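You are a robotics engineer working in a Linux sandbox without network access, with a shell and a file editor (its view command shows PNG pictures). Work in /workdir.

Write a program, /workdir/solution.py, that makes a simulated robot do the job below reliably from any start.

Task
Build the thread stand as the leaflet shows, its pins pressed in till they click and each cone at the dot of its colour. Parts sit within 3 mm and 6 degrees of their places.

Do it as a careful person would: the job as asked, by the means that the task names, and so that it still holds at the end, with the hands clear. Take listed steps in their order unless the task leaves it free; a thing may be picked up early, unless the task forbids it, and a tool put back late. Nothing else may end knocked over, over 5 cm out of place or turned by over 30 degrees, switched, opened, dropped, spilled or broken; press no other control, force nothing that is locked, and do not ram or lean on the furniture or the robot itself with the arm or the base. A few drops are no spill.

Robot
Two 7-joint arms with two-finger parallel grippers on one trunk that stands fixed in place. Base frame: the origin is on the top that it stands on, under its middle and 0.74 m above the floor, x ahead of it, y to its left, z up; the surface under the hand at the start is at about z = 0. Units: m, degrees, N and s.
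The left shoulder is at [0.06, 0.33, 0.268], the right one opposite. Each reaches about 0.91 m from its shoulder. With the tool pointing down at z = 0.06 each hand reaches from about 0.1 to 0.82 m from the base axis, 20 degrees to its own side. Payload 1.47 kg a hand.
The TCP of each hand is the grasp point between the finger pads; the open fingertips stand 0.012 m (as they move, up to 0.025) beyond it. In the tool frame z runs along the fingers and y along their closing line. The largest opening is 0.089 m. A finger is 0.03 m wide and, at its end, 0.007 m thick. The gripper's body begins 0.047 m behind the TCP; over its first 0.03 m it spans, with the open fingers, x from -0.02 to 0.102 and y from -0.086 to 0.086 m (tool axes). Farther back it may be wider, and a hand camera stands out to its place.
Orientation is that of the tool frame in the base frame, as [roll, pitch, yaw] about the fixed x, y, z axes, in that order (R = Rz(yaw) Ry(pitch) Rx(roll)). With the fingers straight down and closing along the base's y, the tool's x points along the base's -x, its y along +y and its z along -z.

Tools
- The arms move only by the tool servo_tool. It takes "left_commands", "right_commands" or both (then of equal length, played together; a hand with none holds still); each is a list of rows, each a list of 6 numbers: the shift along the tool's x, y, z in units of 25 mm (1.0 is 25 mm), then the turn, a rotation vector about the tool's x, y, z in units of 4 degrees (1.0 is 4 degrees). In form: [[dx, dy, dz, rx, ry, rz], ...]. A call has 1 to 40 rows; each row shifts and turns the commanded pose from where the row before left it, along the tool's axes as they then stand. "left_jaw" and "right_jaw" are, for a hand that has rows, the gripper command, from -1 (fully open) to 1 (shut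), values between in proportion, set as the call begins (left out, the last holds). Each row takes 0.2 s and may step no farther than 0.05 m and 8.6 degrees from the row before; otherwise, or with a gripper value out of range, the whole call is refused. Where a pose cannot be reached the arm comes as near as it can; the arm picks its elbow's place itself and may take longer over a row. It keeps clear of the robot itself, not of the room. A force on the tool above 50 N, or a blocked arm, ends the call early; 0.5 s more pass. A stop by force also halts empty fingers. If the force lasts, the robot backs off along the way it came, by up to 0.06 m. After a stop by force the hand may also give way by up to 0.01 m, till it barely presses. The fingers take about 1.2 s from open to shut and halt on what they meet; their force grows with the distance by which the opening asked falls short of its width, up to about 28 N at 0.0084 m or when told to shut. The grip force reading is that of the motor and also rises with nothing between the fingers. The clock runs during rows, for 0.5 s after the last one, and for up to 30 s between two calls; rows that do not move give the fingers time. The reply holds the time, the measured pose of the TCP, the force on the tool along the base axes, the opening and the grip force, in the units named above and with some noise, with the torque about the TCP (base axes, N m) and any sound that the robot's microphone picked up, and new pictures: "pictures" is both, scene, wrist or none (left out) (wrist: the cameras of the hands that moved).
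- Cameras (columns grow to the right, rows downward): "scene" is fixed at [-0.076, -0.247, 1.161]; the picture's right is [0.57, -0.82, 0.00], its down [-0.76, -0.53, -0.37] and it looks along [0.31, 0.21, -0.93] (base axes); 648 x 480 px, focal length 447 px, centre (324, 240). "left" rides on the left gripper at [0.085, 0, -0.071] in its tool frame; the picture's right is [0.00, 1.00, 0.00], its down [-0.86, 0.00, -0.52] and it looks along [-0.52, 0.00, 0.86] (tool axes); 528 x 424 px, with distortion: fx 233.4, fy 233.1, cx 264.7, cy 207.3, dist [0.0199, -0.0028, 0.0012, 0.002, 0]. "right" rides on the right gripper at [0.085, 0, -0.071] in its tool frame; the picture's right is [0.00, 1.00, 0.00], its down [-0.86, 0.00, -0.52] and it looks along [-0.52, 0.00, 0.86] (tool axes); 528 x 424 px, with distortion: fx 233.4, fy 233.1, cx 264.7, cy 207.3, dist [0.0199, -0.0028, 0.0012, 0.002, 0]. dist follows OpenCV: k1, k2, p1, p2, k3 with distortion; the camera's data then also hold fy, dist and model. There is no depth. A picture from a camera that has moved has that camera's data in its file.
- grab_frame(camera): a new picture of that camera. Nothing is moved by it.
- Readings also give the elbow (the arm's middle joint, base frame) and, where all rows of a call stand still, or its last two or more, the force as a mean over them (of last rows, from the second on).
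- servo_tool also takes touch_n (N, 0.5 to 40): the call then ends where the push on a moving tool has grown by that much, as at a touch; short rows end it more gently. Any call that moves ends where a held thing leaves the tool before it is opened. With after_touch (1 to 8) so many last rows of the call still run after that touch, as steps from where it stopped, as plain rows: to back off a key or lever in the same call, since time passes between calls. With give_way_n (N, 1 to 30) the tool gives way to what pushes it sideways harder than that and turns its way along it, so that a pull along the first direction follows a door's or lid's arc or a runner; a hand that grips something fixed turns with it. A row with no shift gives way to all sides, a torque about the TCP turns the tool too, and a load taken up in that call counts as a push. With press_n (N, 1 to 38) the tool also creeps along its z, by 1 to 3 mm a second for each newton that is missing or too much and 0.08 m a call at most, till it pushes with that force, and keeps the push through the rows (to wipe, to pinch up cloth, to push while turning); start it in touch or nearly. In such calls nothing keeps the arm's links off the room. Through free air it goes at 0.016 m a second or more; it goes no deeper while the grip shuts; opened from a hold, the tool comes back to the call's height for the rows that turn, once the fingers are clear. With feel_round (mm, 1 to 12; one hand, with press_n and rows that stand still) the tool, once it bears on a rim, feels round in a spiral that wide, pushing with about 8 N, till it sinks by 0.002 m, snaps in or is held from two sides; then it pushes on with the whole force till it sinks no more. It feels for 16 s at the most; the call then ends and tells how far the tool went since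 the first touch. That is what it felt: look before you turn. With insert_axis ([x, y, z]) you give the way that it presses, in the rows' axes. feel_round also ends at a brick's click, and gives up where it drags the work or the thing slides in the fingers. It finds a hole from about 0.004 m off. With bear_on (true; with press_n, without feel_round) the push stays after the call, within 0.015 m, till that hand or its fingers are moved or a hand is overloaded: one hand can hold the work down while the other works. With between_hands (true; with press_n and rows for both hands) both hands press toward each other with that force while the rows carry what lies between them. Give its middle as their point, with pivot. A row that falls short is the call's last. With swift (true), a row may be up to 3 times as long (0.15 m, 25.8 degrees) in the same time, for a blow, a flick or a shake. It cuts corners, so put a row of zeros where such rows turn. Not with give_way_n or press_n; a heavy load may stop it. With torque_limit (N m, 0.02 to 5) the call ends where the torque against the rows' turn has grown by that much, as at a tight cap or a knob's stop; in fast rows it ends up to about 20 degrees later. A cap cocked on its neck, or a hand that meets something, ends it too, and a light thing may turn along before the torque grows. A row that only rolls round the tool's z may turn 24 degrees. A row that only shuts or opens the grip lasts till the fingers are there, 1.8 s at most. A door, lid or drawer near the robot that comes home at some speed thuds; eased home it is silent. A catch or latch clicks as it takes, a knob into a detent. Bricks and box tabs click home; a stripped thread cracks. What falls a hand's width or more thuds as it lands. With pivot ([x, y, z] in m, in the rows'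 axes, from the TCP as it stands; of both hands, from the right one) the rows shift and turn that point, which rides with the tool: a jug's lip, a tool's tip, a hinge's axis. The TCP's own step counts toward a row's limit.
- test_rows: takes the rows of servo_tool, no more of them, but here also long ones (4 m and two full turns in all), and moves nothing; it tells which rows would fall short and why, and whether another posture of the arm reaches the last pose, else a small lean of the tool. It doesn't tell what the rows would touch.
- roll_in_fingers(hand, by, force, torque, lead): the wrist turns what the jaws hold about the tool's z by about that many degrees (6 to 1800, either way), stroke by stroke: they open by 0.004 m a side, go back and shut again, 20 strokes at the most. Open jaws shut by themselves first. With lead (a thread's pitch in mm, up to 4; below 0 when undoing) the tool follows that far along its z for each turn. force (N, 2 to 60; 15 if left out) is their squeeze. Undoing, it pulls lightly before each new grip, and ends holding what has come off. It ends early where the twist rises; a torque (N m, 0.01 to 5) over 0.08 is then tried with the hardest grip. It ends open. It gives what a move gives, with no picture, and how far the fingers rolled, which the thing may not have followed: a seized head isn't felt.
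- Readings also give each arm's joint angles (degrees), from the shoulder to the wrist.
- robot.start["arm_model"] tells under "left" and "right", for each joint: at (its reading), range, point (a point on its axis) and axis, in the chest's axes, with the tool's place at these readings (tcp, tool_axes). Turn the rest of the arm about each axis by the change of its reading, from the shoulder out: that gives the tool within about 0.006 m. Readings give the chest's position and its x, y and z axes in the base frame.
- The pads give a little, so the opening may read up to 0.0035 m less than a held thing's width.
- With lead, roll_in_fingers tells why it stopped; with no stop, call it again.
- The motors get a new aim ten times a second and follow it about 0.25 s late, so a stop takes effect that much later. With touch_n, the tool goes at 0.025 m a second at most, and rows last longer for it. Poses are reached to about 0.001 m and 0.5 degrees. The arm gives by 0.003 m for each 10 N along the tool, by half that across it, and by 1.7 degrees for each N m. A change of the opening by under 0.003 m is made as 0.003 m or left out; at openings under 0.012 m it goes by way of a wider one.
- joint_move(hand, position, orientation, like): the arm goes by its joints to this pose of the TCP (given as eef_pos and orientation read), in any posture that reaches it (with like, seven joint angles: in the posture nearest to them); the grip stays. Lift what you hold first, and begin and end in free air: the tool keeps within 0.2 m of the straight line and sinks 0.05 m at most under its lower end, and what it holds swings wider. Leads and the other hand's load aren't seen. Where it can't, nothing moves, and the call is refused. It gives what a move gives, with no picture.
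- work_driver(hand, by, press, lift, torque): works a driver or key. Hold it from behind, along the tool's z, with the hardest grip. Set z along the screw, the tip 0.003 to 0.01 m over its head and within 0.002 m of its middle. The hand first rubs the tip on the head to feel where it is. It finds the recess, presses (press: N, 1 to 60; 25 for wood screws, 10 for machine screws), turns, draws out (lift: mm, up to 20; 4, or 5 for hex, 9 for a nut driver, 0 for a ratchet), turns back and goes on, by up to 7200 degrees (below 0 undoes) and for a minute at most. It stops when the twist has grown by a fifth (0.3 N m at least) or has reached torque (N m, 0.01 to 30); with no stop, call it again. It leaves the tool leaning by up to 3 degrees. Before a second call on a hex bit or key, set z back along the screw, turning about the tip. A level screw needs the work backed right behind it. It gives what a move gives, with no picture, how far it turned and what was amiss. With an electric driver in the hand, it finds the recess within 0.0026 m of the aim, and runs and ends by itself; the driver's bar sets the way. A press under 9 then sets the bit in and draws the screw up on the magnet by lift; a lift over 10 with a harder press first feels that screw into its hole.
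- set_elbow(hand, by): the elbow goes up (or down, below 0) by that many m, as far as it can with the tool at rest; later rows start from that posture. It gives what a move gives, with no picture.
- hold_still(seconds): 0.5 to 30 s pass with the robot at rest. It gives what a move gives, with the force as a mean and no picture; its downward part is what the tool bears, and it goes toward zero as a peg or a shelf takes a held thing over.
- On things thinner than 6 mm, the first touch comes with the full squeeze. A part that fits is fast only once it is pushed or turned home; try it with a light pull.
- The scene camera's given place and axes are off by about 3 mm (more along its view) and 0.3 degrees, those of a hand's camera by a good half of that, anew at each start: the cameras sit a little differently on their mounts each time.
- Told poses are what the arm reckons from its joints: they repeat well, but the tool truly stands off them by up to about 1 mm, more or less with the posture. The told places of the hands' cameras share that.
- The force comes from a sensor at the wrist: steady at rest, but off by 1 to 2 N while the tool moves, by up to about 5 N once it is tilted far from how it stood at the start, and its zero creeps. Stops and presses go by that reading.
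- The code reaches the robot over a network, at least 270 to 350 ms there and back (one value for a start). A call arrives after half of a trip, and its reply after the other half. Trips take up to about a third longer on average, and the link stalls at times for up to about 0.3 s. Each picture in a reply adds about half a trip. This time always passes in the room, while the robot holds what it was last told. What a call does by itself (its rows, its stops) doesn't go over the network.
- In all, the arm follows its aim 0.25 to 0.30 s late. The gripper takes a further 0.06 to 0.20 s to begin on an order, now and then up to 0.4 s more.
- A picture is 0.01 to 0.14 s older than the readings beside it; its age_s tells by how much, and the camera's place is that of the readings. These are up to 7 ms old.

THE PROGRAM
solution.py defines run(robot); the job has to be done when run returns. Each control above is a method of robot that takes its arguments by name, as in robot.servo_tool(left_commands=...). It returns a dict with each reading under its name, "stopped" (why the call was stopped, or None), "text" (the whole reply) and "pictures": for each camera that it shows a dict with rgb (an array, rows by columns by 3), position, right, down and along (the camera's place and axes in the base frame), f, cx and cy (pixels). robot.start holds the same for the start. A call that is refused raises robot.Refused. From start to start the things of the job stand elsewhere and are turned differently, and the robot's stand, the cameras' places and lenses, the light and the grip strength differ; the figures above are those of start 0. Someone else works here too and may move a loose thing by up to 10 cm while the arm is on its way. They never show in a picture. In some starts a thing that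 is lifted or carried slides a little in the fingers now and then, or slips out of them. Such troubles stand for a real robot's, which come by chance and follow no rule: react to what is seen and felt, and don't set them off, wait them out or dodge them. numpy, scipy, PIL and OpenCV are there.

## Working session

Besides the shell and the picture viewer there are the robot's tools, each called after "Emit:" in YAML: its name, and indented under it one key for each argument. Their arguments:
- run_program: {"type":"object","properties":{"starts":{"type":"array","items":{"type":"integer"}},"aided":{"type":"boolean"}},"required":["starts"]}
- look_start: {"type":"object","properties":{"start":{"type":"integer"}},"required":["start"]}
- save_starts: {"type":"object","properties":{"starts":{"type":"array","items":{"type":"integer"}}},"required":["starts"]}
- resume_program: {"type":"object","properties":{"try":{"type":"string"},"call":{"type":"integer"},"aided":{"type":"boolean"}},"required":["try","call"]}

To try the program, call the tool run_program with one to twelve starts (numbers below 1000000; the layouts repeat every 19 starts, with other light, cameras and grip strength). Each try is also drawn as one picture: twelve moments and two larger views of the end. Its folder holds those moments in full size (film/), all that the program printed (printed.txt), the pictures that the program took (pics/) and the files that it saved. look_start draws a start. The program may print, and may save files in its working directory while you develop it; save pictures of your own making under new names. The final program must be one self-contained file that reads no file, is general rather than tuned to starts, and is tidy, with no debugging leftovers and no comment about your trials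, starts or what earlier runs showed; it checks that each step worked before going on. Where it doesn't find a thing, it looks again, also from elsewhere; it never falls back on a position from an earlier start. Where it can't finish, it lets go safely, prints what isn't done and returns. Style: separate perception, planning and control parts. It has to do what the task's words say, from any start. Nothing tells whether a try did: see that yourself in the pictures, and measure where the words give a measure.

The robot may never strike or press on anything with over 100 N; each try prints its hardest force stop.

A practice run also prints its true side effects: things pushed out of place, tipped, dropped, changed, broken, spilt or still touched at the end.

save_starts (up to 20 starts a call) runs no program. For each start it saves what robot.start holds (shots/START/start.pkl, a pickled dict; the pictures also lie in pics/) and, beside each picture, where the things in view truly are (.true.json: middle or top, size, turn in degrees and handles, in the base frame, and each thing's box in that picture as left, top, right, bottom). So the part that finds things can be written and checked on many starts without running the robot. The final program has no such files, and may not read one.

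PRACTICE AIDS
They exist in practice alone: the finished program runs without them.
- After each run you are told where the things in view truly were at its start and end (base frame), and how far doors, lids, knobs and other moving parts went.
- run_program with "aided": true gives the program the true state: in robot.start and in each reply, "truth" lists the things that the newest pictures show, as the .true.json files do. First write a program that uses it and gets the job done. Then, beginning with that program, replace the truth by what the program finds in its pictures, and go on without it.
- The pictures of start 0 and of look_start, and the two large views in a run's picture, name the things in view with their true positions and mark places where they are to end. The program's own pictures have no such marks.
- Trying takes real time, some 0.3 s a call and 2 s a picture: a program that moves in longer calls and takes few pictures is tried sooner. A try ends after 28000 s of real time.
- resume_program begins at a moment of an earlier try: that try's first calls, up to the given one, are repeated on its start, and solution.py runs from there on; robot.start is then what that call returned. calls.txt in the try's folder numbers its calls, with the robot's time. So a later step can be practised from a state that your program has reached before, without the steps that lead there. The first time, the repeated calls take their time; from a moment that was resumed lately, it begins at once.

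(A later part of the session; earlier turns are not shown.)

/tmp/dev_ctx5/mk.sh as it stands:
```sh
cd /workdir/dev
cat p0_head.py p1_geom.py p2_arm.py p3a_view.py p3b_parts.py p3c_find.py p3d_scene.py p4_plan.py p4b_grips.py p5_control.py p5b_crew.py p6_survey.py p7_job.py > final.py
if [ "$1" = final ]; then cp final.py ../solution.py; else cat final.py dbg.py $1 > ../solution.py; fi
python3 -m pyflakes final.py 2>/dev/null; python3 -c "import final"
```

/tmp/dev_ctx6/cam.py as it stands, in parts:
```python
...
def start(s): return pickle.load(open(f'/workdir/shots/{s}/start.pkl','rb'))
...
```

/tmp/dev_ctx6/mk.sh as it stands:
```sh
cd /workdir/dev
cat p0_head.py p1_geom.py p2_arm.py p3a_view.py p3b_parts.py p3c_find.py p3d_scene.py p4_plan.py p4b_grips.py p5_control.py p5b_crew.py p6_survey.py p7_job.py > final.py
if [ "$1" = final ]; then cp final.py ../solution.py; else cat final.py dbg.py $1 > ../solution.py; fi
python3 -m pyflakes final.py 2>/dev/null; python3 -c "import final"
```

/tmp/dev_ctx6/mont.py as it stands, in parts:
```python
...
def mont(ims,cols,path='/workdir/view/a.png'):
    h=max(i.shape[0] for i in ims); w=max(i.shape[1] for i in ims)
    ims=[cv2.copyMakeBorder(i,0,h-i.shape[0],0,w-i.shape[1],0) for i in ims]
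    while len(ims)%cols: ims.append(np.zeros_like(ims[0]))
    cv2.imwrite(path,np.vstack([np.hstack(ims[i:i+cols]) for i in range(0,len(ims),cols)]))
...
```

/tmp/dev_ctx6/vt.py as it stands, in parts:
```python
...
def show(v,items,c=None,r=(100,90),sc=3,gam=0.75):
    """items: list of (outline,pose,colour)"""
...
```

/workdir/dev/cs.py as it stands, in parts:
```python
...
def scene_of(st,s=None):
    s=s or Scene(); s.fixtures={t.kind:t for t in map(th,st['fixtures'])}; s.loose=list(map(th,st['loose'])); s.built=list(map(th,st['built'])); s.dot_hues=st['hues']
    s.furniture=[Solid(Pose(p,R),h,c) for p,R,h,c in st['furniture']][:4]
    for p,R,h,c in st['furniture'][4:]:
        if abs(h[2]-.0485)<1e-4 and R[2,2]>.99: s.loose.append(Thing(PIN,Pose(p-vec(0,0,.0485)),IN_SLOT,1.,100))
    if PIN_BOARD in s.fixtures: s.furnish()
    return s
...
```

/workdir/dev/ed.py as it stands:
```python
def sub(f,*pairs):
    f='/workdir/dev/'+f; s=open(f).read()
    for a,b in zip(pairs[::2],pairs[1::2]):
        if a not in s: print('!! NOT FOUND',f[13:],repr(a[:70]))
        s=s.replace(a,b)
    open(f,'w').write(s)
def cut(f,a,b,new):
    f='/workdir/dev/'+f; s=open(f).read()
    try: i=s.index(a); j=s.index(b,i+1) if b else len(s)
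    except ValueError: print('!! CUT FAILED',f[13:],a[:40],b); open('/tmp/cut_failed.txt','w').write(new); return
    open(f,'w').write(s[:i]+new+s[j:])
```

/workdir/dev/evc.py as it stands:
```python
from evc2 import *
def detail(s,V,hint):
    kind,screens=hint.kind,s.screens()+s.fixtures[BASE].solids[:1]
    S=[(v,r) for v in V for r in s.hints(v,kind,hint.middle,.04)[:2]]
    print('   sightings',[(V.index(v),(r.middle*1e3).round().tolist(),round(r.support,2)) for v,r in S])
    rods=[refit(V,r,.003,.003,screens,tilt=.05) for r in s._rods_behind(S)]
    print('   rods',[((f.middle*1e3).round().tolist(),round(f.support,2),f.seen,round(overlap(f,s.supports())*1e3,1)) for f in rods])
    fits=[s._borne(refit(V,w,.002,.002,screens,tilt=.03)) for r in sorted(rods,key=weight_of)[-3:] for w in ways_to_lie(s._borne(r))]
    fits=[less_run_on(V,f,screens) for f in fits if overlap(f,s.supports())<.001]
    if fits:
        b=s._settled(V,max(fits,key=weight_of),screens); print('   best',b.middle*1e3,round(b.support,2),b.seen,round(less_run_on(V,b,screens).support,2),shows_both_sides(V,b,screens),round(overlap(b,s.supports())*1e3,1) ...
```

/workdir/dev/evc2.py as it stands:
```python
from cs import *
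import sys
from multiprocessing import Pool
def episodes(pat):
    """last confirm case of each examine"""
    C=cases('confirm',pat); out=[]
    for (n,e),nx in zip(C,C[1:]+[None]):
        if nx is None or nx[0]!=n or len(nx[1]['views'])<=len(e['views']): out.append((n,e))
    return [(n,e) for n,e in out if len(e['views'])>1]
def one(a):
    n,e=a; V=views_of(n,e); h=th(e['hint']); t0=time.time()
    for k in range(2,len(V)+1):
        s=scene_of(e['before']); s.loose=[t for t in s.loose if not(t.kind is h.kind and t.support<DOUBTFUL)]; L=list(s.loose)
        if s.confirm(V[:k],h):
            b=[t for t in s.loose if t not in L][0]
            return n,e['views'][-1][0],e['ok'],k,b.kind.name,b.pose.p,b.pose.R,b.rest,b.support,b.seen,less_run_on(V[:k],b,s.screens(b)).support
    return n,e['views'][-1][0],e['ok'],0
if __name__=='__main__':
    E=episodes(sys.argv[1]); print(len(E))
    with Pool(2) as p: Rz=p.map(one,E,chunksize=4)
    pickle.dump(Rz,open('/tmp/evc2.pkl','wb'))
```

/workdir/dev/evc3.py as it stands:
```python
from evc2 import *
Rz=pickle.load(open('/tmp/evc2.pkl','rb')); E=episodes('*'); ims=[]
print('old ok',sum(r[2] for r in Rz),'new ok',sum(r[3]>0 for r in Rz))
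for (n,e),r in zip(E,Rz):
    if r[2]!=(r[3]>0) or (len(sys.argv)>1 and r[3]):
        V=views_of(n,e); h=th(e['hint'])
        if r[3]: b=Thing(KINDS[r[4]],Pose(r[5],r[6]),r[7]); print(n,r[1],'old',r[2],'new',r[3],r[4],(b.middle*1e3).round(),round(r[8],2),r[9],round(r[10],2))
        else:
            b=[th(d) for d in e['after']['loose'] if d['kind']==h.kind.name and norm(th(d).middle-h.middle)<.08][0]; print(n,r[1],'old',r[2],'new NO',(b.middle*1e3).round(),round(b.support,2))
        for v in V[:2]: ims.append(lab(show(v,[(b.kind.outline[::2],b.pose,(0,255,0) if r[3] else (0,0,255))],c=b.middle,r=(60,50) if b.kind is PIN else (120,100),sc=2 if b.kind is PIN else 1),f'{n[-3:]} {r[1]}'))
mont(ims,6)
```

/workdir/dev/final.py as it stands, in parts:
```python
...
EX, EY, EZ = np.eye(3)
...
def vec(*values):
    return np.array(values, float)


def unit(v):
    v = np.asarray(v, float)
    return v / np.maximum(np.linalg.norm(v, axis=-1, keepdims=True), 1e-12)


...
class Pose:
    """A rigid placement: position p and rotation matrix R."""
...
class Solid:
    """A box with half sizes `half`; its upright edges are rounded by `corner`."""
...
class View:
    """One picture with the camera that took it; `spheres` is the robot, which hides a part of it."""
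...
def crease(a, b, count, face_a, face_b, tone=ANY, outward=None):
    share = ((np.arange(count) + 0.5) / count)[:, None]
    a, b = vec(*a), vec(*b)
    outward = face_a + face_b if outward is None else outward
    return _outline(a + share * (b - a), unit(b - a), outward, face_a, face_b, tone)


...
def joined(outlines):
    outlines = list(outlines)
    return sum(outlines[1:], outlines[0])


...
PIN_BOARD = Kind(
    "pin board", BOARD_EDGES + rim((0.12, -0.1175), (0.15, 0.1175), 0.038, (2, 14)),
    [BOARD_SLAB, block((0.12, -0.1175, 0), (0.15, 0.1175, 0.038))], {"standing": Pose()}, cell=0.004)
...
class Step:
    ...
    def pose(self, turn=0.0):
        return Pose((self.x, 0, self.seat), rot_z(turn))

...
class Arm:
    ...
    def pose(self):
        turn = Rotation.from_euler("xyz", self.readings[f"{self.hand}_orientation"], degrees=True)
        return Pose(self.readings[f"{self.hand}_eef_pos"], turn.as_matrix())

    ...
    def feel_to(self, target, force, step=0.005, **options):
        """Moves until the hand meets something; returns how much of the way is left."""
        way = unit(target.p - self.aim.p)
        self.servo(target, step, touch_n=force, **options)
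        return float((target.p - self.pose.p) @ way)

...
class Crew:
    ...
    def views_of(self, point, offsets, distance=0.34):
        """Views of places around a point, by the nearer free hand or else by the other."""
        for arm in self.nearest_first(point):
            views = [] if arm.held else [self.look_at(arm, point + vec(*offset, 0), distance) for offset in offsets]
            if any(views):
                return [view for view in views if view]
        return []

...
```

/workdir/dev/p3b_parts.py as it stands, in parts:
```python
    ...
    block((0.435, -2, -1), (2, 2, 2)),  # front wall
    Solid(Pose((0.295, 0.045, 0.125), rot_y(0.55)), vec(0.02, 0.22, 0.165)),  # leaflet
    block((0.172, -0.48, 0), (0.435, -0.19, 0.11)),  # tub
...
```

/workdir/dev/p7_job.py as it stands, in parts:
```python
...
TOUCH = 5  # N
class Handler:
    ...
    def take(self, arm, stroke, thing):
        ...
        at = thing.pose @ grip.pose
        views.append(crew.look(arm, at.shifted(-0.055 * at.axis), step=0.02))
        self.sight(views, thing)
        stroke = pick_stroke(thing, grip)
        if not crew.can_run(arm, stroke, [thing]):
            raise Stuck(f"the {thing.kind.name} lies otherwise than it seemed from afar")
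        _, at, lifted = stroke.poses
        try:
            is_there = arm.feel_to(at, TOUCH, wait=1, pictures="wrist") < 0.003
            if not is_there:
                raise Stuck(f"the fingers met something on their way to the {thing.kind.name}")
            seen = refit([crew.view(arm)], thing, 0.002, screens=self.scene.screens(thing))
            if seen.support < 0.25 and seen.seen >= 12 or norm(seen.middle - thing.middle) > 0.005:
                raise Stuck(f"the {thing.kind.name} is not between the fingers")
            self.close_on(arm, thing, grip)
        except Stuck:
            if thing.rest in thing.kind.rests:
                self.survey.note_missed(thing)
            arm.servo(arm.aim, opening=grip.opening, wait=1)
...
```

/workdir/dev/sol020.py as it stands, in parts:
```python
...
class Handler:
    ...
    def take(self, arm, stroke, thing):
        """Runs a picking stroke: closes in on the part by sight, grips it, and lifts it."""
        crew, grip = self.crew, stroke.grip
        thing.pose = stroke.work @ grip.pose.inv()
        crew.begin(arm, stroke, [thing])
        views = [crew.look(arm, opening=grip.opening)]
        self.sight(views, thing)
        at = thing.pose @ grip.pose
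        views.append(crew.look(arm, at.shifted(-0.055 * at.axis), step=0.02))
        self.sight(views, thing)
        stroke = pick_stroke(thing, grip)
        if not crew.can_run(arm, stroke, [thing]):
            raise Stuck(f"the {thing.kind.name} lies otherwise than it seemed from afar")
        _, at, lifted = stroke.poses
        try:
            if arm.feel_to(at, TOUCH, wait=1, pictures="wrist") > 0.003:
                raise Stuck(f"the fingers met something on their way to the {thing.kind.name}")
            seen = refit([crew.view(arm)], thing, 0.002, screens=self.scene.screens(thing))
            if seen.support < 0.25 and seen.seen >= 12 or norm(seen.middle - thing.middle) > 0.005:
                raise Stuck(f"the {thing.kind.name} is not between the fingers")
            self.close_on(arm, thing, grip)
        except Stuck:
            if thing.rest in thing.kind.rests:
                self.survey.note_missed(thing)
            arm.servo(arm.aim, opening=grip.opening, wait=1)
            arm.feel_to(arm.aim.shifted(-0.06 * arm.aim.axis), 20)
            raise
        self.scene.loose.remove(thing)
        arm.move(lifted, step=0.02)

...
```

View /workdir/view/a.png

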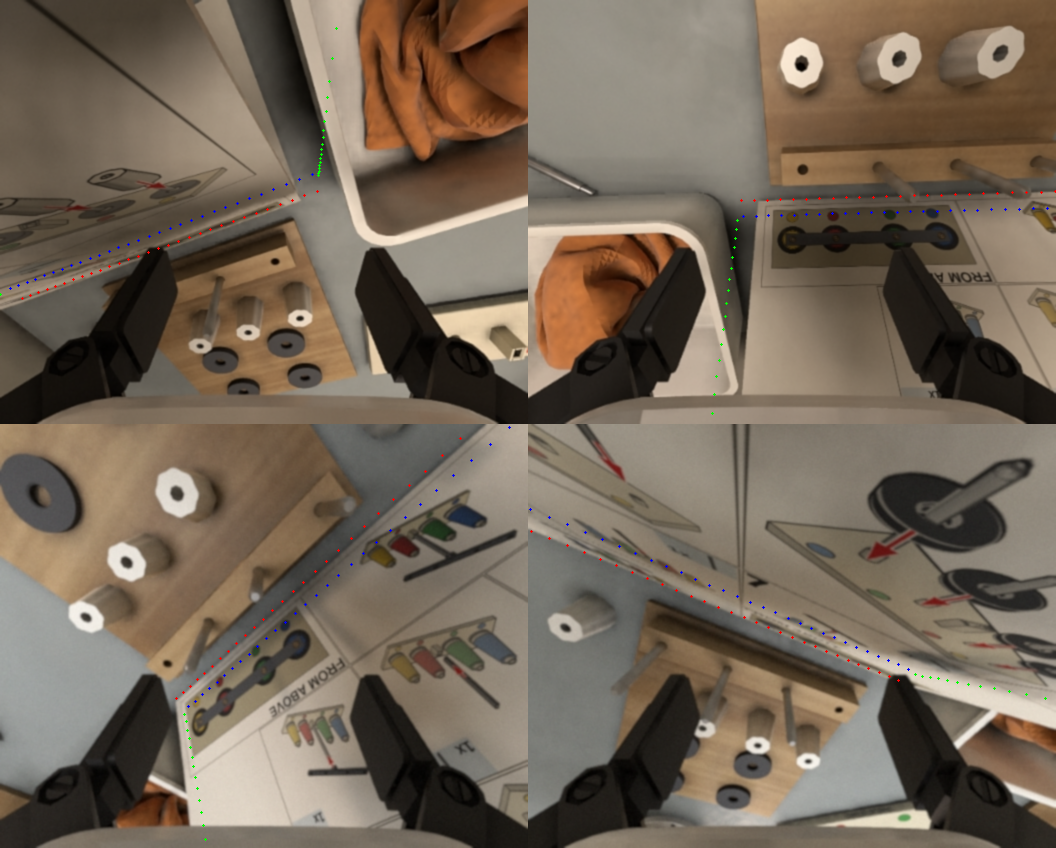

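```bash
cd /workdir/dev; ./py <<'E'
from evc import *
def ray(v,uv):
    p=cv2.undistortPoints(np.float32([[uv]]),np.array([[v.focal[0],0,v.centre[0]],[0,v.focal[1],v.centre[1]],[0,0,1]]),v.dist)[0,0]
    return v.pose.R@unit(vec(*p,1))
for n,e in episodes('020_start106'):
    if e['views'][-1][0]==133:
        b=scene_of(e['before']).fixtures[PIN_BOARD].pose.p; V=views_of(n,e)
        for v in V[:2]: print('cam',(v.pose.p-b)*1e3)
        N=[]
        for v,(p,q) in zip(V,(((302,190),(230,10)),((229,202),(214,392)))):
            nn=unit(np.cross(ray(v,p),ray(v,q))); N.append((nn,nn@(v.pose.p-b)))
        for z in (0,.1,.2,.27):
            print(z,np.linalg.solve([N[0][0],N[1][0],EZ],[N[0][1],N[1][1],z])*1e3, 'model x',(.295+(z-.125)*np.tan(.55)-.02/np.cos(.55))*1e3)
# scene views of the leaflet
ims=[]
for d in ('018_start78','018_start76','018_start87'):
    R=Run(d); b=np.array(re.findall(r'spot_fixture pin board \[([^\]]*)\]',R.text)[-1].split(),float)/1e3
    v=View(R.start['pictures']['scene'],np.zeros((0,4)))
    O=joined(crease((.18,y,0),(.18+.27*np.tan(.55),y,.27),14,EZ,-EX) for y in (-.15,.25))
    ims.append(show(v,[(O,Pose(b),(0,255,0))],c=b+vec(.25,.05,.12),r=(130,110),sc=2,gam=1))
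mont(ims,3)
E
```

```text
cam [ 291.29 -153.39  240.9 ]
cam [  72.55 -105.72  240.5 ]
0 [ 196.58 -154.28    0.  ] model x 194.9021125982626
0.1 [ 254.93 -153.3   100.  ] model x 256.2126339270761
0.2 [ 313.28 -152.31  200.  ] model x 317.5231552558897
0.27 [ 354.13 -151.62  270.  ] model x 360.4405201860592
```

View /workdir/view/a.png

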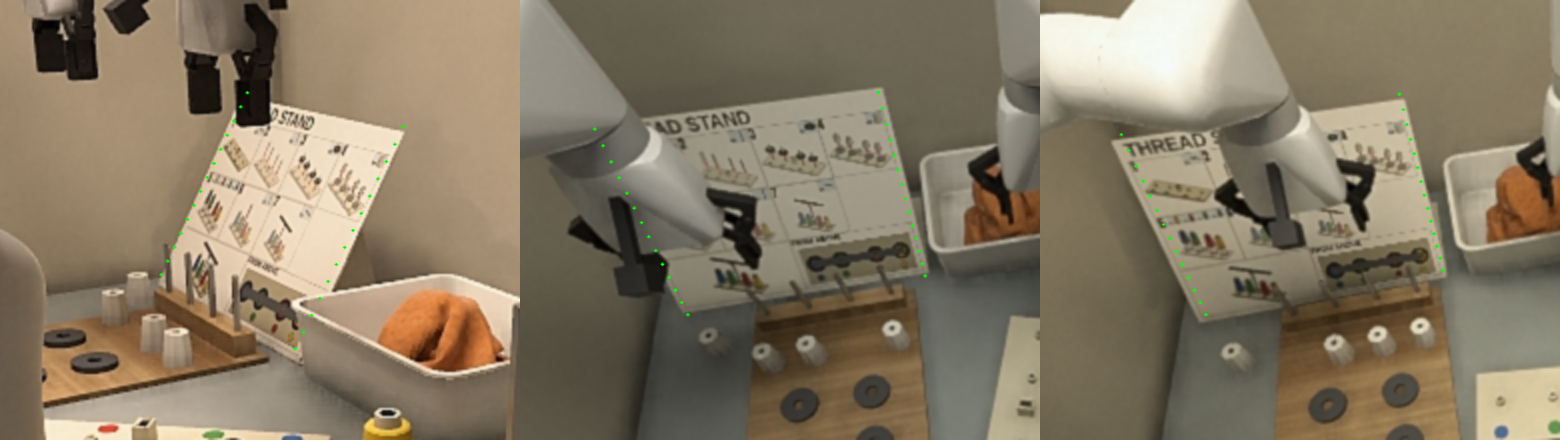

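```bash
cd /workdir/dev; python3 - <<'E'
from ed import *
sub('p3b_parts.py','Solid(Pose((0.295, 0.045, 0.125)','Solid(Pose((0.281, 0.045, 0.125)')
sub('p7_job.py','''            is_there = arm.feel_to(at, TOUCH, wait=1, pictures="wrist") < 0.003
            if not is_there:
''','''            if arm.feel_to(at, TOUCH, wait=1, pictures="wrist") > 0.003:
''')
E
sh mk.sh trace.py; cat all.sh; time sh all.sh 2>&1 | tail -30
```

```text
(python3 fake.py 0 1 2 3 4 5 6 7 8 9 > /tmp/a.txt 2>&1 &  python3 fake.py 10 11 12 13 14 15 16 17 18 > /tmp/b.txt 2>&1; wait); cat /tmp/a.txt /tmp/b.txt | sed 's/has come to a posture that does not serve/BADPOSTURE/g; s/post_watcher/pw/g; s/neither hand can get at/NOHAND/g' | cut -c1-220
0 True cpu 39 calls 428 jm 104 hand_over True
1 True cpu 23 calls 396 jm 79 
2 True cpu 40 calls 437 jm 113 hand_over True
3 True cpu 24 calls 418 jm 101 
4 True cpu 28 calls 411 jm 94 
5 True cpu 25 calls 403 jm 79 hand_over True
6 True cpu 28 calls 392 jm 75 
7 True cpu 25 calls 410 jm 93 
8 True cpu 27 calls 405 jm 88 
9 True cpu 34 calls 454 jm 130 hand_over True
10 True cpu 27 calls 433 jm 109 hand_over True
11 True cpu 33 calls 420 jm 96 hand_over True
12 True cpu 45 calls 435 jm 111 hand_over True
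13 True cpu 28 calls 409 jm 92 
14 True cpu 49 calls 435 jm 111 hand_over True
15 True cpu 27 calls 413 jm 89 hand_over True
16 True cpu 24 calls 391 jm 74 
17 True cpu 32 calls 399 jm 82 
18 True cpu 35 calls 426 jm 109 
real	5m3.627s
user	9m50.139s
sys	0m1.770s
```

```bash
cd /workdir/dev; sh mk.sh trace.py; cp ../solution.py sol021.py; grep -c INJECT ../solution.py; ls ../runs | tail -3; cat dbg.py
```

```text
0
020_start109
020_start110
020_start111

# ---------------- dev wrapper ----------------
import pickle as _pk, time as _tm, traceback as _tb
_run=run
class _Rec:
    def __init__(s,r): s._r=r; s.Refused=r.Refused; s.start=r.start; s.log=[('start',{},s._strip(r.start))]; s.t=0
    def _strip(s,r):
        r=dict(r); r['pictures']={k:{a:b for a,b in v.items() if a!='rgb'} for k,v in (r.get('pictures') or {}).items()}; return r
    def __getattr__(s,n):
        def f(**k):
            try: r=getattr(s._r,n)(**k)
            except s.Refused as e:
                s.log.append((n,k,str(e))); print('   REFUSED',n,e); raise
            s.log.append((n,k,s._strip(r))); return r
        return f
def run(robot):
    import io,contextlib
    r=_Rec(robot); t=_tm.process_time(); out=io.StringIO()
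    with contextlib.redirect_stdout(out):
        try: _run(r)
        except Exception: print(_tb.format_exc())
    _pk.dump(r.log,open('log.pkl','wb')); open('trace.txt','w').write(out.getvalue())
    L=[l for l in out.getvalue().splitlines() if not l.startswith('   ') and not l.endswith(': done')]
    print('\n'.join(l[:110] for l in L[-4:]),'cpu',round(_tm.process_time()-t))
```

Emit:
run_program:
  starts: [112,113,114,115,116,117,118,119,120,121,122,123]

```text
start 112: the program ran to its end; ended at 1009 s after 468 calls; force stops 0; side effects: none; picture: runs/021_start112/film.png
truly, at the start (base frame, m): thread stand base middle [0.318, -0.128, 0.024], turned 16.0 degrees; felt pad middle [0.245, 0.217, 0.013], turned -90.0 degrees; cone holder middle [0.435, 0.395, 0.02], turned -145.0 degrees; blue overlocking cone middle [0.258, -0.547, 0.064], turned -50.0 degrees; felt pad middle [0.245, 0.107, 0.013], turned -90.0 degrees; cone holder middle [0.42, 0.196, 0.029], turned -90.0 degrees; green overlocking cone middle [0.371, -0.514, 0.064], turned -88.0 degrees; felt pad middle [0.333, 0.218, 0.013], turned -90.0 degrees; cone holder middle [0.42, 0.129, 0.029], turned -90.0 degrees; red overlocking cone middle [0.257, -0.419, 0.064], turned -88.0 degrees; felt pad middle [0.333, 0.108, 0.013], turned -90.0 degrees; cone holder middle [0.42, 0.062, 0.029], turned -90.0 degrees; yellow overlocking cone middle [0.406, -0.415, 0.064], turned -175.0 degrees; guide mast middle [0.484, -0.48, 0.109], turned -88.0 degrees; thread guide middle [0.365, -0.606, 0.023], turned 2.0 degrees; spool pin middle [0.499, 0.264, 0.057], turned -90.0 degrees
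truly, at the end (base frame, m): thread stand base middle [0.318, -0.128, 0.024], turned 16.0 degrees; felt pad middle [0.446, -0.085, 0.021], turned 26.0 degrees; blue overlocking cone middle [0.188, -0.159, 0.08], turned 49.0 degrees; felt pad middle [0.186, -0.157, 0.021], turned -134.0 degrees; green overlocking cone middle [0.265, -0.137, 0.08], turned -12.0 degrees; felt pad middle [0.37, -0.107, 0.021], turned -154.0 degrees; red overlocking cone middle [0.369, -0.108, 0.08], turned -72.0 degrees; felt pad middle [0.264, -0.136, 0.021], turned -143.0 degrees; yellow overlocking cone middle [0.445, -0.086, 0.08], turned -155.0 degrees; guide mast middle [0.317, -0.122, 0.117], turned 16.0 degrees; thread guide middle [0.316, -0.121, 0.214], turned 16.0 degrees; thread stand leaflet middle [0.64, 0.225, 0.133], turned -90.0 degrees; pin board middle [0.365, 0.163, 0.019], turned -90.0 degrees; cone board middle [0.36, -0.505, 0.02], turned -88.0 degrees
spool pin 3: the spool pin has slipped out of the left hand
The thread stand is built. cpu 73

start 113: the program ran to its end; ended at 1046 s after 485 calls; force stops 0; side effects: none; picture: runs/021_start113/film.png
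truly, at the start (base frame, m): thread stand base middle [0.26, -0.12, 0.024], turned -90.0 degrees; cone holder middle [0.37, 0.315, 0.029], turned -90.0 degrees; blue overlocking cone middle [0.215, -0.453, 0.064], turned 165.0 degrees; felt pad middle [0.195, 0.16, 0.013], turned -90.0 degrees; cone holder middle [0.37, 0.248, 0.029], turned -90.0 degrees; green overlocking cone middle [0.321, -0.488, 0.064], turned -124.0 degrees; felt pad middle [0.283, 0.27, 0.013], turned -90.0 degrees; cone holder middle [0.397, 0.416, 0.02], turned 154.0 degrees; red overlocking cone middle [0.215, -0.365, 0.064], turned -90.0 degrees; felt pad middle [0.283, 0.16, 0.013], turned -90.0 degrees; cone holder middle [0.37, 0.114, 0.029], turned -90.0 degrees; yellow overlocking cone middle [0.286, -0.334, 0.064], turned -1.0 degrees; guide mast middle [0.44, -0.435, 0.109], turned -90.0 degrees; thread guide middle [0.315, -0.556, 0.023], turned 0.0 degrees; spool pin middle [0.45, 0.315, 0.057], turned -90.0 degrees; spool pin middle [0.45, 0.248, 0.057], turned -90.0 degrees
truly, at the end (base frame, m): thread stand base middle [0.26, -0.12, 0.024], turned -90.0 degrees; felt pad middle [0.265, -0.254, 0.021], turned -43.0 degrees; blue overlocking cone middle [0.266, 0.014, 0.08], turned 15.0 degrees; felt pad middle [0.266, -0.066, 0.021], turned -160.0 degrees; green overlocking cone middle [0.266, -0.065, 0.08], turned -33.0 degrees; felt pad middle [0.265, -0.175, 0.021], turned -37.0 degrees; red overlocking cone middle [0.267, -0.174, 0.08], turned 100.0 degrees; felt pad middle [0.267, 0.016, 0.021], turned -121.0 degrees; yellow overlocking cone middle [0.267, -0.255, 0.08], turned 29.0 degrees; guide mast middle [0.266, -0.12, 0.117], turned -91.0 degrees; thread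 guide middle [0.266, -0.12, 0.214], turned 90.0 degrees; thread stand leaflet middle [0.59, 0.275, 0.133], turned -90.0 degrees; pin board middle [0.316, 0.217, 0.019], turned -90.0 degrees; cone board middle [0.315, -0.455, 0.02], turned -90.0 degrees
spool pin 2: the spool pin is not between the fingers
The thread stand is built. cpu 63

start 114: the program ran to its end; ended at 1102 s after 508 calls; force stops 0; side effects: none; picture: runs/021_start114/film.png
truly, at the start (base frame, m): thread stand base middle [0.245, -0.028, 0.024], turned -18.0 degrees; felt pad middle [0.245, 0.32, 0.013], turned -90.0 degrees; cone holder middle [0.42, 0.365, 0.029], turned -90.0 degrees; blue overlocking cone middle [0.142, -0.42, 0.022], turned -79.0 degrees; felt pad middle [0.245, 0.21, 0.013], turned -90.0 degrees; cone holder middle [0.42, 0.298, 0.029], turned -90.0 degrees; green overlocking cone middle [0.375, -0.415, 0.064], turned -90.0 degrees; felt pad middle [0.333, 0.32, 0.013], turned -90.0 degrees; cone holder middle [0.474, 0.454, 0.02], turned -111.0 degrees; red overlocking cone middle [0.265, -0.315, 0.064], turned -90.0 degrees; felt pad middle [0.333, 0.21, 0.013], turned -90.0 degrees; cone holder middle [0.42, 0.164, 0.029], turned -90.0 degrees; yellow overlocking cone middle [0.378, -0.345, 0.064], turned 93.0 degrees; guide mast middle [0.49, -0.385, 0.109], turned -90.0 degrees; thread guide middle [0.266, -0.526, 0.022], turned 18.0 degrees; spool pin middle [0.5, 0.365, 0.057], turned -90.0 degrees
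truly, at the end (base frame, m): thread stand base middle [0.245, -0.028, 0.024], turned -18.0 degrees; blue overlocking cone middle [0.12, 0.021, 0.08], turned -23.0 degrees; felt pad middle [0.119, 0.021, 0.021], turned 154.0 degrees; green overlocking cone middle [0.194, -0.005, 0.08], turned -27.0 degrees; felt pad middle [0.299, -0.04, 0.021], turned -148.0 degrees; red overlocking cone middle [0.298, -0.041, 0.08], turned -68.0 degrees; felt pad middle [0.195, -0.004, 0.021], turned -95.0 degrees; yellow overlocking cone middle [0.374, -0.064, 0.08], turned 114.0 degrees; guide mast middle [0.247, -0.022, 0.117], turned -18.0 degrees; thread guide middle [0.247, -0.022, 0.214], turned 162.0 degrees; cone board middle [0.365, -0.405, 0.02], turned -90.0 degrees; thread stand leaflet middle [0.652, 0.312, 0.133], turned -90.0 degrees; pin board middle [0.364, 0.265, 0.019], turned -90.0 degrees
felt pad 2: the felt pad has slipped out of the left hand
cone holder 3: the cone holder has slipped out of the left hand
The thread stand is built. cpu 76

start 115: the program ran to its end; ended at 1046 s after 493 calls; force stops 0; side effects: none; picture: runs/021_start115/film.png
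truly, at the start (base frame, m): thread stand base middle [0.302, -0.102, 0.024], turned -17.0 degrees; felt pad middle [0.245, 0.27, 0.013], turned -90.0 degrees; cone holder middle [0.42, 0.315, 0.029], turned -90.0 degrees; blue overlocking cone middle [0.2, -0.485, 0.064], turned -161.0 degrees; felt pad middle [0.245, 0.16, 0.013], turned -90.0 degrees; cone holder middle [0.42, 0.248, 0.029], turned -90.0 degrees; green overlocking cone middle [0.345, -0.503, 0.064], turned 37.0 degrees; felt pad middle [0.333, 0.27, 0.013], turned -90.0 degrees; cone holder middle [0.471, 0.413, 0.02], turned -160.0 degrees; red overlocking cone middle [0.23, -0.368, 0.064], turned -47.0 degrees; felt pad middle [0.333, 0.16, 0.013], turned -90.0 degrees; cone holder middle [0.42, 0.114, 0.029], turned -90.0 degrees; yellow overlocking cone middle [0.387, -0.391, 0.064], turned 0.0 degrees; guide mast middle [0.481, -0.434, 0.109], turned -88.0 degrees; thread guide middle [0.338, -0.588, 0.022], turned 174.0 degrees; spool pin middle [0.5, 0.315, 0.057], turned -90.0 degrees
truly, at the end (base frame, m): thread stand base middle [0.302, -0.102, 0.024], turned -17.0 degrees; felt pad middle [0.433, -0.137, 0.021], turned 12.0 degrees; blue overlocking cone middle [0.175, -0.057, 0.08], turned -58.0 degrees; felt pad middle [0.174, -0.055, 0.021], turned -121.0 degrees; green overlocking cone middle [0.251, -0.082, 0.08], turned 100.0 degrees; felt pad middle [0.356, -0.112, 0.021], turned -148.0 degrees; red overlocking cone middle [0.355, -0.114, 0.08], turned 135.0 degrees; felt pad middle [0.251, -0.08, 0.021], turned -128.0 degrees; yellow overlocking cone middle [0.433, -0.136, 0.08], turned -138.0 degrees; guide mast middle [0.304, -0.096, 0.117], turned -18.0 degrees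; thread guide middle [0.304, -0.096, 0.214], turned -17.0 degrees; thread stand leaflet middle [0.64, 0.275, 0.133], turned -90.0 degrees; pin board middle [0.37, 0.215, 0.019], turned -90.0 degrees; cone board middle [0.357, -0.457, 0.02], turned -89.0 degrees
felt pad 2: a cone holder is not where it was
felt pad 2: a cone holder is not where it was
felt pad 4: the felt pad is not between the fingers
The thread stand is built. cpu 62

start 116: the program ran to its end; ended at 1044 s after 489 calls; force stops 0; side effects: none; picture: runs/021_start116/film.png
truly, at the start (base frame, m): thread stand base middle [0.282, -0.069, 0.024], turned 139.0 degrees; felt pad middle [0.245, 0.32, 0.013], turned -90.0 degrees; cone holder middle [0.42, 0.365, 0.029], turned -90.0 degrees; blue overlocking cone middle [0.205, -0.422, 0.064], turned 26.0 degrees; felt pad middle [0.245, 0.21, 0.013], turned -90.0 degrees; cone holder middle [0.494, 0.461, 0.02], turned -133.0 degrees; green overlocking cone middle [0.329, -0.419, 0.064], turned -59.0 degrees; felt pad middle [0.333, 0.32, 0.013], turned -90.0 degrees; cone holder middle [0.42, 0.231, 0.029], turned -90.0 degrees; red overlocking cone middle [0.256, -0.314, 0.064], turned -89.0 degrees; felt pad middle [0.333, 0.21, 0.013], turned -90.0 degrees; cone holder middle [0.42, 0.164, 0.029], turned -90.0 degrees; yellow overlocking cone middle [0.389, -0.329, 0.064], turned -136.0 degrees; guide mast middle [0.482, -0.38, 0.109], turned -89.0 degrees; thread guide middle [0.301, -0.59, 0.013], turned 9.0 degrees; spool pin middle [0.5, 0.365, 0.057], turned -90.0 degrees
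truly, at the end (base frame, m): thread stand base middle [0.282, -0.069, 0.024], turned 139.0 degrees; felt pad middle [0.236, -0.038, 0.021], turned 170.0 degrees; cone holder middle [0.237, -0.038, 0.049], turned -172.0 degrees; blue overlocking cone middle [0.38, -0.162, 0.08], turned -135.0 degrees; felt pad middle [0.321, -0.109, 0.021], turned 91.0 degrees; green overlocking cone middle [0.32, -0.11, 0.08], turned 0.0 degrees; felt pad middle [0.176, 0.013, 0.021], turned -173.0 degrees; red overlocking cone middle [0.238, -0.038, 0.08], turned 130.0 degrees; felt pad middle [0.381, -0.161, 0.021], turned -89.0 degrees; yellow overlocking cone middle [0.177, 0.013, 0.08], turned -97.0 degrees; guide mast middle [0.278, -0.074, 0.117], turned -40.0 degrees; thread guide middle [0.279, -0.074, 0.214], turned -41.0 degrees; thread stand leaflet middle [0.644, 0.308, 0.133], turned -90.0 degrees; cone board middle [0.358, -0.402, 0.02], turned -89.0 degrees; pin board middle [0.365, 0.265, 0.019], turned -90.0 degrees
The thread stand is built. cpu 66

start 117: the program ran to its end; ended at 1031 s after 482 calls; force stops 0; side effects: none; picture: runs/021_start117/film.png
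truly, at the start (base frame, m): thread stand base middle [0.276, -0.054, 0.024], turned -19.0 degrees; felt pad middle [0.195, 0.27, 0.013], turned -90.0 degrees; cone holder middle [0.377, 0.407, 0.02], turned 1.0 degrees; felt pad middle [0.195, 0.16, 0.013], turned -90.0 degrees; cone holder middle [0.37, 0.248, 0.029], turned -90.0 degrees; green overlocking cone middle [0.295, -0.474, 0.064], turned 6.0 degrees; felt pad middle [0.283, 0.27, 0.013], turned -90.0 degrees; cone holder middle [0.37, 0.181, 0.029], turned -90.0 degrees; red overlocking cone middle [0.215, -0.365, 0.064], turned -90.0 degrees; felt pad middle [0.283, 0.16, 0.013], turned -90.0 degrees; cone holder middle [0.37, 0.114, 0.029], turned -90.0 degrees; yellow overlocking cone middle [0.31, -0.374, 0.064], turned 3.0 degrees; guide mast middle [0.44, -0.435, 0.109], turned -90.0 degrees; thread guide middle [0.315, -0.556, 0.023], turned 0.0 degrees; spool pin middle [0.45, 0.315, 0.057], turned -90.0 degrees; spool pin middle [0.45, 0.248, 0.057], turned -90.0 degrees
truly, at the end (base frame, m): thread stand base middle [0.276, -0.054, 0.024], turned -19.0 degrees; felt pad middle [0.406, -0.091, 0.021], turned 7.0 degrees; blue overlocking cone middle [0.152, -0.005, 0.08], turned 15.0 degrees; felt pad middle [0.15, -0.005, 0.021], turned -149.0 degrees; green overlocking cone middle [0.227, -0.032, 0.08], turned 68.0 degrees; felt pad middle [0.331, -0.065, 0.021], turned 9.0 degrees; red overlocking cone middle [0.331, -0.066, 0.08], turned 93.0 degrees; felt pad middle [0.226, -0.03, 0.021], turned -167.0 degrees; yellow overlocking cone middle [0.406, -0.091, 0.08], turned 5.0 degrees; guide mast middle [0.279, -0.049, 0.117], turned -19.0 degrees; thread guide middle [0.278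, -0.048, 0.214], turned 161.0 degrees; thread stand leaflet middle [0.59, 0.275, 0.133], turned -90.0 degrees; cone board middle [0.315, -0.455, 0.02], turned -90.0 degrees; pin board middle [0.314, 0.215, 0.019], turned -90.0 degrees
cone holder 3: the fingers did not close on the cone holder
The thread stand is built. cpu 63

start 118: the program ran to its end; ended at 1010 s after 483 calls; force stops 0; side effects: none; picture: runs/021_start118/film.png
truly, at the start (base frame, m): thread stand base middle [0.283, 0.1, 0.024], turned -27.0 degrees; felt pad middle [0.245, 0.52, 0.013], turned -90.0 degrees; cone holder middle [0.491, 0.648, 0.02], turned 57.0 degrees; blue overlocking cone middle [0.116, -0.177, 0.055], turned 108.0 degrees; felt pad middle [0.245, 0.41, 0.013], turned -90.0 degrees; cone holder middle [0.42, 0.498, 0.029], turned -90.0 degrees; green overlocking cone middle [0.375, -0.215, 0.064], turned -90.0 degrees; felt pad middle [0.333, 0.52, 0.013], turned -90.0 degrees; cone holder middle [0.42, 0.431, 0.029], turned -90.0 degrees; red overlocking cone middle [0.234, -0.11, 0.064], turned 77.0 degrees; felt pad middle [0.333, 0.41, 0.013], turned -90.0 degrees; cone holder middle [0.42, 0.364, 0.029], turned -90.0 degrees; yellow overlocking cone middle [0.3, -0.193, 0.064], turned 94.0 degrees; guide mast middle [0.49, -0.185, 0.109], turned -90.0 degrees; thread guide middle [0.365, -0.306, 0.023], turned 0.0 degrees; spool pin middle [0.5, 0.565, 0.057], turned -90.0 degrees
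truly, at the end (base frame, m): thread stand base middle [0.283, 0.1, 0.024], turned -27.0 degrees; felt pad middle [0.406, 0.044, 0.021], turned -117.0 degrees; blue overlocking cone middle [0.165, 0.167, 0.08], turned -100.0 degrees; felt pad middle [0.166, 0.167, 0.021], turned -136.0 degrees; green overlocking cone middle [0.236, 0.131, 0.08], turned -38.0 degrees; felt pad middle [0.335, 0.08, 0.021], turned 64.0 degrees; red overlocking cone middle [0.334, 0.08, 0.08], turned 69.0 degrees; felt pad middle [0.236, 0.131, 0.021], turned -160.0 degrees; yellow overlocking cone middle [0.406, 0.044, 0.08], turned 106.0 degrees; guide mast middle [0.285, 0.106, 0.117], turned -27.0 degrees; thread guide middle [0.285, 0.105, 0.214], turned -27.0 degrees; pin board middle [0.366, 0.465, 0.019], turned -90.0 degrees
The thread stand is built. cpu 56

start 119: the program ran to its end; ended at 1353 s after 599 calls; force stops 0; side effects: none; picture: runs/021_start119/film.png
truly, at the start (base frame, m): thread stand base middle [0.273, -0.044, 0.024], turned 15.0 degrees; felt pad middle [0.245, 0.32, 0.013], turned -90.0 degrees; cone holder middle [0.42, 0.365, 0.029], turned -90.0 degrees; blue overlocking cone middle [0.266, -0.428, 0.064], turned 119.0 degrees; felt pad middle [0.245, 0.21, 0.013], turned -90.0 degrees; cone holder middle [0.451, 0.505, 0.02], turned 170.0 degrees; green overlocking cone middle [0.356, -0.443, 0.064], turned -107.0 degrees; felt pad middle [0.333, 0.32, 0.013], turned -90.0 degrees; cone holder middle [0.42, 0.231, 0.029], turned -90.0 degrees; red overlocking cone middle [0.228, -0.186, 0.022], turned 0.0 degrees; felt pad middle [0.333, 0.21, 0.013], turned -90.0 degrees; cone holder middle [0.42, 0.164,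 0.029], turned -90.0 degrees; yellow overlocking cone middle [0.386, -0.301, 0.064], turned -9.0 degrees; guide mast middle [0.49, -0.385, 0.109], turned -90.0 degrees; thread guide middle [0.365, -0.506, 0.023], turned 0.0 degrees; spool pin middle [0.5, 0.365, 0.057], turned -90.0 degrees
truly, at the end (base frame, m): thread stand base middle [0.273, -0.044, 0.024], turned 15.0 degrees; felt pad middle [0.402, -0.004, 0.021], turned -167.0 degrees; blue overlocking cone middle [0.142, -0.073, 0.08], turned -166.0 degrees; felt pad middle [0.14, -0.072, 0.021], turned -155.0 degrees; green overlocking cone middle [0.217, -0.051, 0.08], turned -146.0 degrees; felt pad middle [0.325, -0.024, 0.021], turned -159.0 degrees; red overlocking cone middle [0.327, -0.025, 0.08], turned -157.0 degrees; felt pad middle [0.218, -0.053, 0.021], turned -164.0 degrees; yellow overlocking cone middle [0.402, -0.004, 0.08], turned 23.0 degrees; guide mast middle [0.271, -0.038, 0.117], turned 15.0 degrees; thread guide middle [0.271, -0.038, 0.214], turned 15.0 degrees; thread stand leaflet middle [0.64, 0.325, 0.133], turned -90.0 degrees; cone board middle [0.365, -0.405, 0.02], turned -90.0 degrees; pin board middle [0.345, 0.269, 0.019], turned -92.0 degrees
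felt pad 1: a cone holder is not where it was
cone 2: the cone has slipped out of the right hand
cone 2: the cone has slipped out of the right hand
The thread stand is built. cpu 74

start 120: the program ran to its end; ended at 1111 s after 501 calls; force stops 0; side effects: none; picture: runs/021_start120/film.png
truly, at the start (base frame, m): thread stand base middle [0.278, -0.123, 0.024], turned 79.0 degrees; felt pad middle [0.245, 0.27, 0.013], turned -90.0 degrees; cone holder middle [0.42, 0.315, 0.029], turned -90.0 degrees; felt pad middle [0.245, 0.16, 0.013], turned -90.0 degrees; cone holder middle [0.42, 0.248, 0.029], turned -90.0 degrees; green overlocking cone middle [0.308, -0.47, 0.064], turned 109.0 degrees; felt pad middle [0.333, 0.27, 0.013], turned -90.0 degrees; cone holder middle [0.428, 0.399, 0.02], turned 160.0 degrees; red overlocking cone middle [0.265, -0.365, 0.064], turned -90.0 degrees; felt pad middle [0.333, 0.16, 0.013], turned -90.0 degrees; cone holder middle [0.42, 0.114, 0.029], turned -90.0 degrees; yellow overlocking cone middle [0.396, -0.414, 0.064], turned -13.0 degrees; guide mast middle [0.49, -0.435, 0.109], turned -90.0 degrees; thread guide middle [0.365, -0.556, 0.023], turned 0.0 degrees; spool pin middle [0.5, 0.315, 0.057], turned -90.0 degrees; spool pin middle [0.5, 0.248, 0.057], turned -90.0 degrees
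truly, at the end (base frame, m): thread stand base middle [0.278, -0.123, 0.024], turned 79.0 degrees; felt pad middle [0.282, -0.068, 0.021], turned -151.0 degrees; blue overlocking cone middle [0.247, -0.253, 0.08], turned 84.0 degrees; felt pad middle [0.246, -0.255, 0.021], turned -88.0 degrees; green overlocking cone middle [0.262, -0.177, 0.08], turned 168.0 degrees; felt pad middle [0.297, 0.01, 0.021], turned -162.0 degrees; red overlocking cone middle [0.283, -0.069, 0.08], turned 93.0 degrees; felt pad middle [0.261, -0.176, 0.021], turned -152.0 degrees; yellow overlocking cone middle [0.299, 0.01, 0.08], turned 26.0 degrees; guide mast middle [0.272, -0.122, 0.117], turned -101.0 degrees; thread guide middle [0.271, -0.122, 0.214], turned 79.0 degrees; thread stand leaflet middle [0.653, 0.29, 0.133], turned -91.0 degrees; pin board middle [0.364, 0.215, 0.019], turned -90.0 degrees; cone board middle [0.365, -0.455, 0.02], turned -90.0 degrees
felt pad 3: the felt pad is not between the fingers
felt pad 4: the felt pad has slipped out of the left hand
The thread stand is built. cpu 72

start 121: the program ran to its end; ended at 1008 s after 451 calls; force stops 0; side effects: none; picture: runs/021_start121/film.png
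truly, at the start (base frame, m): thread stand base middle [0.246, 0.03, 0.024], turned -157.0 degrees; felt pad middle [0.245, 0.37, 0.013], turned -90.0 degrees; cone holder middle [0.497, 0.489, 0.02], turned 92.0 degrees; blue overlocking cone middle [0.226, -0.355, 0.064], turned -154.0 degrees; felt pad middle [0.245, 0.26, 0.013], turned -90.0 degrees; cone holder middle [0.42, 0.348, 0.029], turned -90.0 degrees; green overlocking cone middle [0.375, -0.365, 0.064], turned -90.0 degrees; felt pad middle [0.333, 0.37, 0.013], turned -90.0 degrees; cone holder middle [0.42, 0.281, 0.029], turned -90.0 degrees; red overlocking cone middle [0.265, -0.265, 0.064], turned -90.0 degrees; felt pad middle [0.333, 0.26, 0.013], turned -90.0 degrees; cone holder middle [0.42, 0.214, 0.029], turned -90.0 degrees; yellow overlocking cone middle [0.354, -0.267, 0.064], turned 132.0 degrees; guide mast middle [0.49, -0.335, 0.109], turned -90.0 degrees; thread guide middle [0.365, -0.456, 0.023], turned 0.0 degrees; spool pin middle [0.5, 0.415, 0.057], turned -90.0 degrees
truly, at the end (base frame, m): thread stand base middle [0.246, 0.03, 0.024], turned -158.0 degrees; felt pad middle [0.198, 0.004, 0.021], turned -165.0 degrees; blue overlocking cone middle [0.373, 0.076, 0.08], turned 53.0 degrees; felt pad middle [0.299, 0.046, 0.021], turned 74.0 degrees; green overlocking cone middle [0.298, 0.045, 0.08], turned -48.0 degrees; felt pad middle [0.123, -0.027, 0.021], turned -48.0 degrees; red overlocking cone middle [0.197, 0.004, 0.08], turned -48.0 degrees; felt pad middle [0.373, 0.076, 0.021], turned -127.0 degrees; yellow overlocking cone middle [0.122, -0.027, 0.08], turned 174.0 degrees; guide mast middle [0.248, 0.025, 0.117], turned 22.0 degrees; thread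 guide middle [0.248, 0.025, 0.214], turned 22.0 degrees; thread stand leaflet middle [0.64, 0.375, 0.133], turned -90.0 degrees; cone board middle [0.365, -0.355, 0.02], turned -90.0 degrees; pin board middle [0.365, 0.315, 0.019], turned -90.0 degrees
The thread stand is built. cpu 62

start 122: the program ran to its end; ended at 1014 s after 483 calls; force stops 0; side effects: none; picture: runs/021_start122/film.png
truly, at the start (base frame, m): thread stand base middle [0.294, 0.09, 0.024], turned 160.0 degrees; felt pad middle [0.245, 0.52, 0.013], turned -90.0 degrees; cone holder middle [0.438, 0.634, 0.02], turned -2.0 degrees; blue overlocking cone middle [0.086, -0.166, 0.055], turned 67.0 degrees; felt pad middle [0.245, 0.41, 0.013], turned -90.0 degrees; cone holder middle [0.42, 0.498, 0.029], turned -90.0 degrees; green overlocking cone middle [0.293, -0.244, 0.064], turned -3.0 degrees; felt pad middle [0.333, 0.52, 0.013], turned -90.0 degrees; cone holder middle [0.42, 0.431, 0.029], turned -90.0 degrees; felt pad middle [0.333, 0.41, 0.013], turned -90.0 degrees; cone holder middle [0.42, 0.364, 0.029], turned -90.0 degrees; yellow overlocking cone middle [0.374, -0.168, 0.064], turned -165.0 degrees; guide mast middle [0.49, -0.185, 0.109], turned -90.0 degrees; thread guide middle [0.365, -0.306, 0.023], turned 0.0 degrees; spool pin middle [0.5, 0.565, 0.057], turned -90.0 degrees; spool pin middle [0.5, 0.498, 0.057], turned -90.0 degrees
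truly, at the end (base frame, m): thread stand base middle [0.294, 0.09, 0.024], turned 160.0 degrees; felt pad middle [0.24, 0.102, 0.021], turned -150.0 degrees; blue overlocking cone middle [0.42, 0.038, 0.08], turned 167.0 degrees; felt pad middle [0.344, 0.065, 0.021], turned 52.0 degrees; green overlocking cone middle [0.345, 0.066, 0.08], turned 37.0 degrees; felt pad middle [0.165, 0.129, 0.021], turned -150.0 degrees; red overlocking cone middle [0.241, 0.102, 0.08], turned -50.0 degrees; felt pad middle [0.419, 0.038, 0.021], turned -129.0 degrees; yellow overlocking cone middle [0.165, 0.129, 0.08], turned -145.0 degrees; guide mast middle [0.292, 0.084, 0.117], turned -20.0 degrees; thread guide middle [0.292, 0.083, 0.214], turned -20.0 degrees; pin board middle [0.364, 0.465, 0.019], turned -90.0 degrees
felt pad 1: the felt pad has slipped out of the left hand
felt pad 3: the felt pad has slipped out of the left hand
The thread stand is built. cpu 58

start 123: the program ran to its end; ended at 1278 s after 584 calls; force stops 0; side effects: none; picture: runs/021_start123/film.png
truly, at the start (base frame, m): thread stand base middle [0.304, 0.1, 0.024], turned 150.0 degrees; cone holder middle [0.455, 0.663, 0.02], turned 150.0 degrees; blue overlocking cone middle [0.109, -0.162, 0.055], turned -82.0 degrees; cone holder middle [0.42, 0.498, 0.029], turned -90.0 degrees; green overlocking cone middle [0.348, -0.218, 0.064], turned 98.0 degrees; felt pad middle [0.333, 0.52, 0.013], turned -90.0 degrees; cone holder middle [0.42, 0.431, 0.029], turned -90.0 degrees; red overlocking cone middle [0.265, -0.115, 0.064], turned -90.0 degrees; felt pad middle [0.333, 0.41, 0.013], turned -90.0 degrees; cone holder middle [0.42, 0.364, 0.029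], turned -90.0 degrees; yellow overlocking cone middle [0.375, -0.115, 0.064], turned -90.0 degrees; guide mast middle [0.49, -0.185, 0.109], turned -90.0 degrees; thread guide middle [0.318, -0.334, 0.022], turned 156.0 degrees; spool pin middle [0.5, 0.565, 0.057], turned -90.0 degrees; spool pin middle [0.5, 0.498, 0.057], turned -90.0 degrees; spool pin middle [0.5, 0.431, 0.057], turned -90.0 degrees
truly, at the end (base frame, m): thread stand base middle [0.304, 0.1, 0.024], turned 150.0 degrees; felt pad middle [0.253, 0.122, 0.021], turned 179.0 degrees; blue overlocking cone middle [0.418, 0.029, 0.08], turned -21.0 degrees; felt pad middle [0.35, 0.067, 0.021], turned 108.0 degrees; green overlocking cone middle [0.348, 0.07, 0.08], turned 109.0 degrees; felt pad middle [0.183, 0.163, 0.021], turned 21.0 degrees; red overlocking cone middle [0.253, 0.123, 0.08], turned -79.0 degrees; felt pad middle [0.418, 0.028, 0.021], turned -137.0 degrees; yellow overlocking cone middle [0.183, 0.162, 0.08], turned -19.0 degrees; guide mast middle [0.287, 0.101, 0.11], turned -30.0 degrees; thread guide middle [0.299, 0.096, 0.182], turned 150.0 degrees; pin board middle [0.362, 0.464, 0.019], turned -90.0 degrees
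cone 4: the cone has slipped out of the right hand
mast: the mast has slipped out of the right hand
mast: the mast has slipped out of the right hand
The thread stand is built. cpu 73
```

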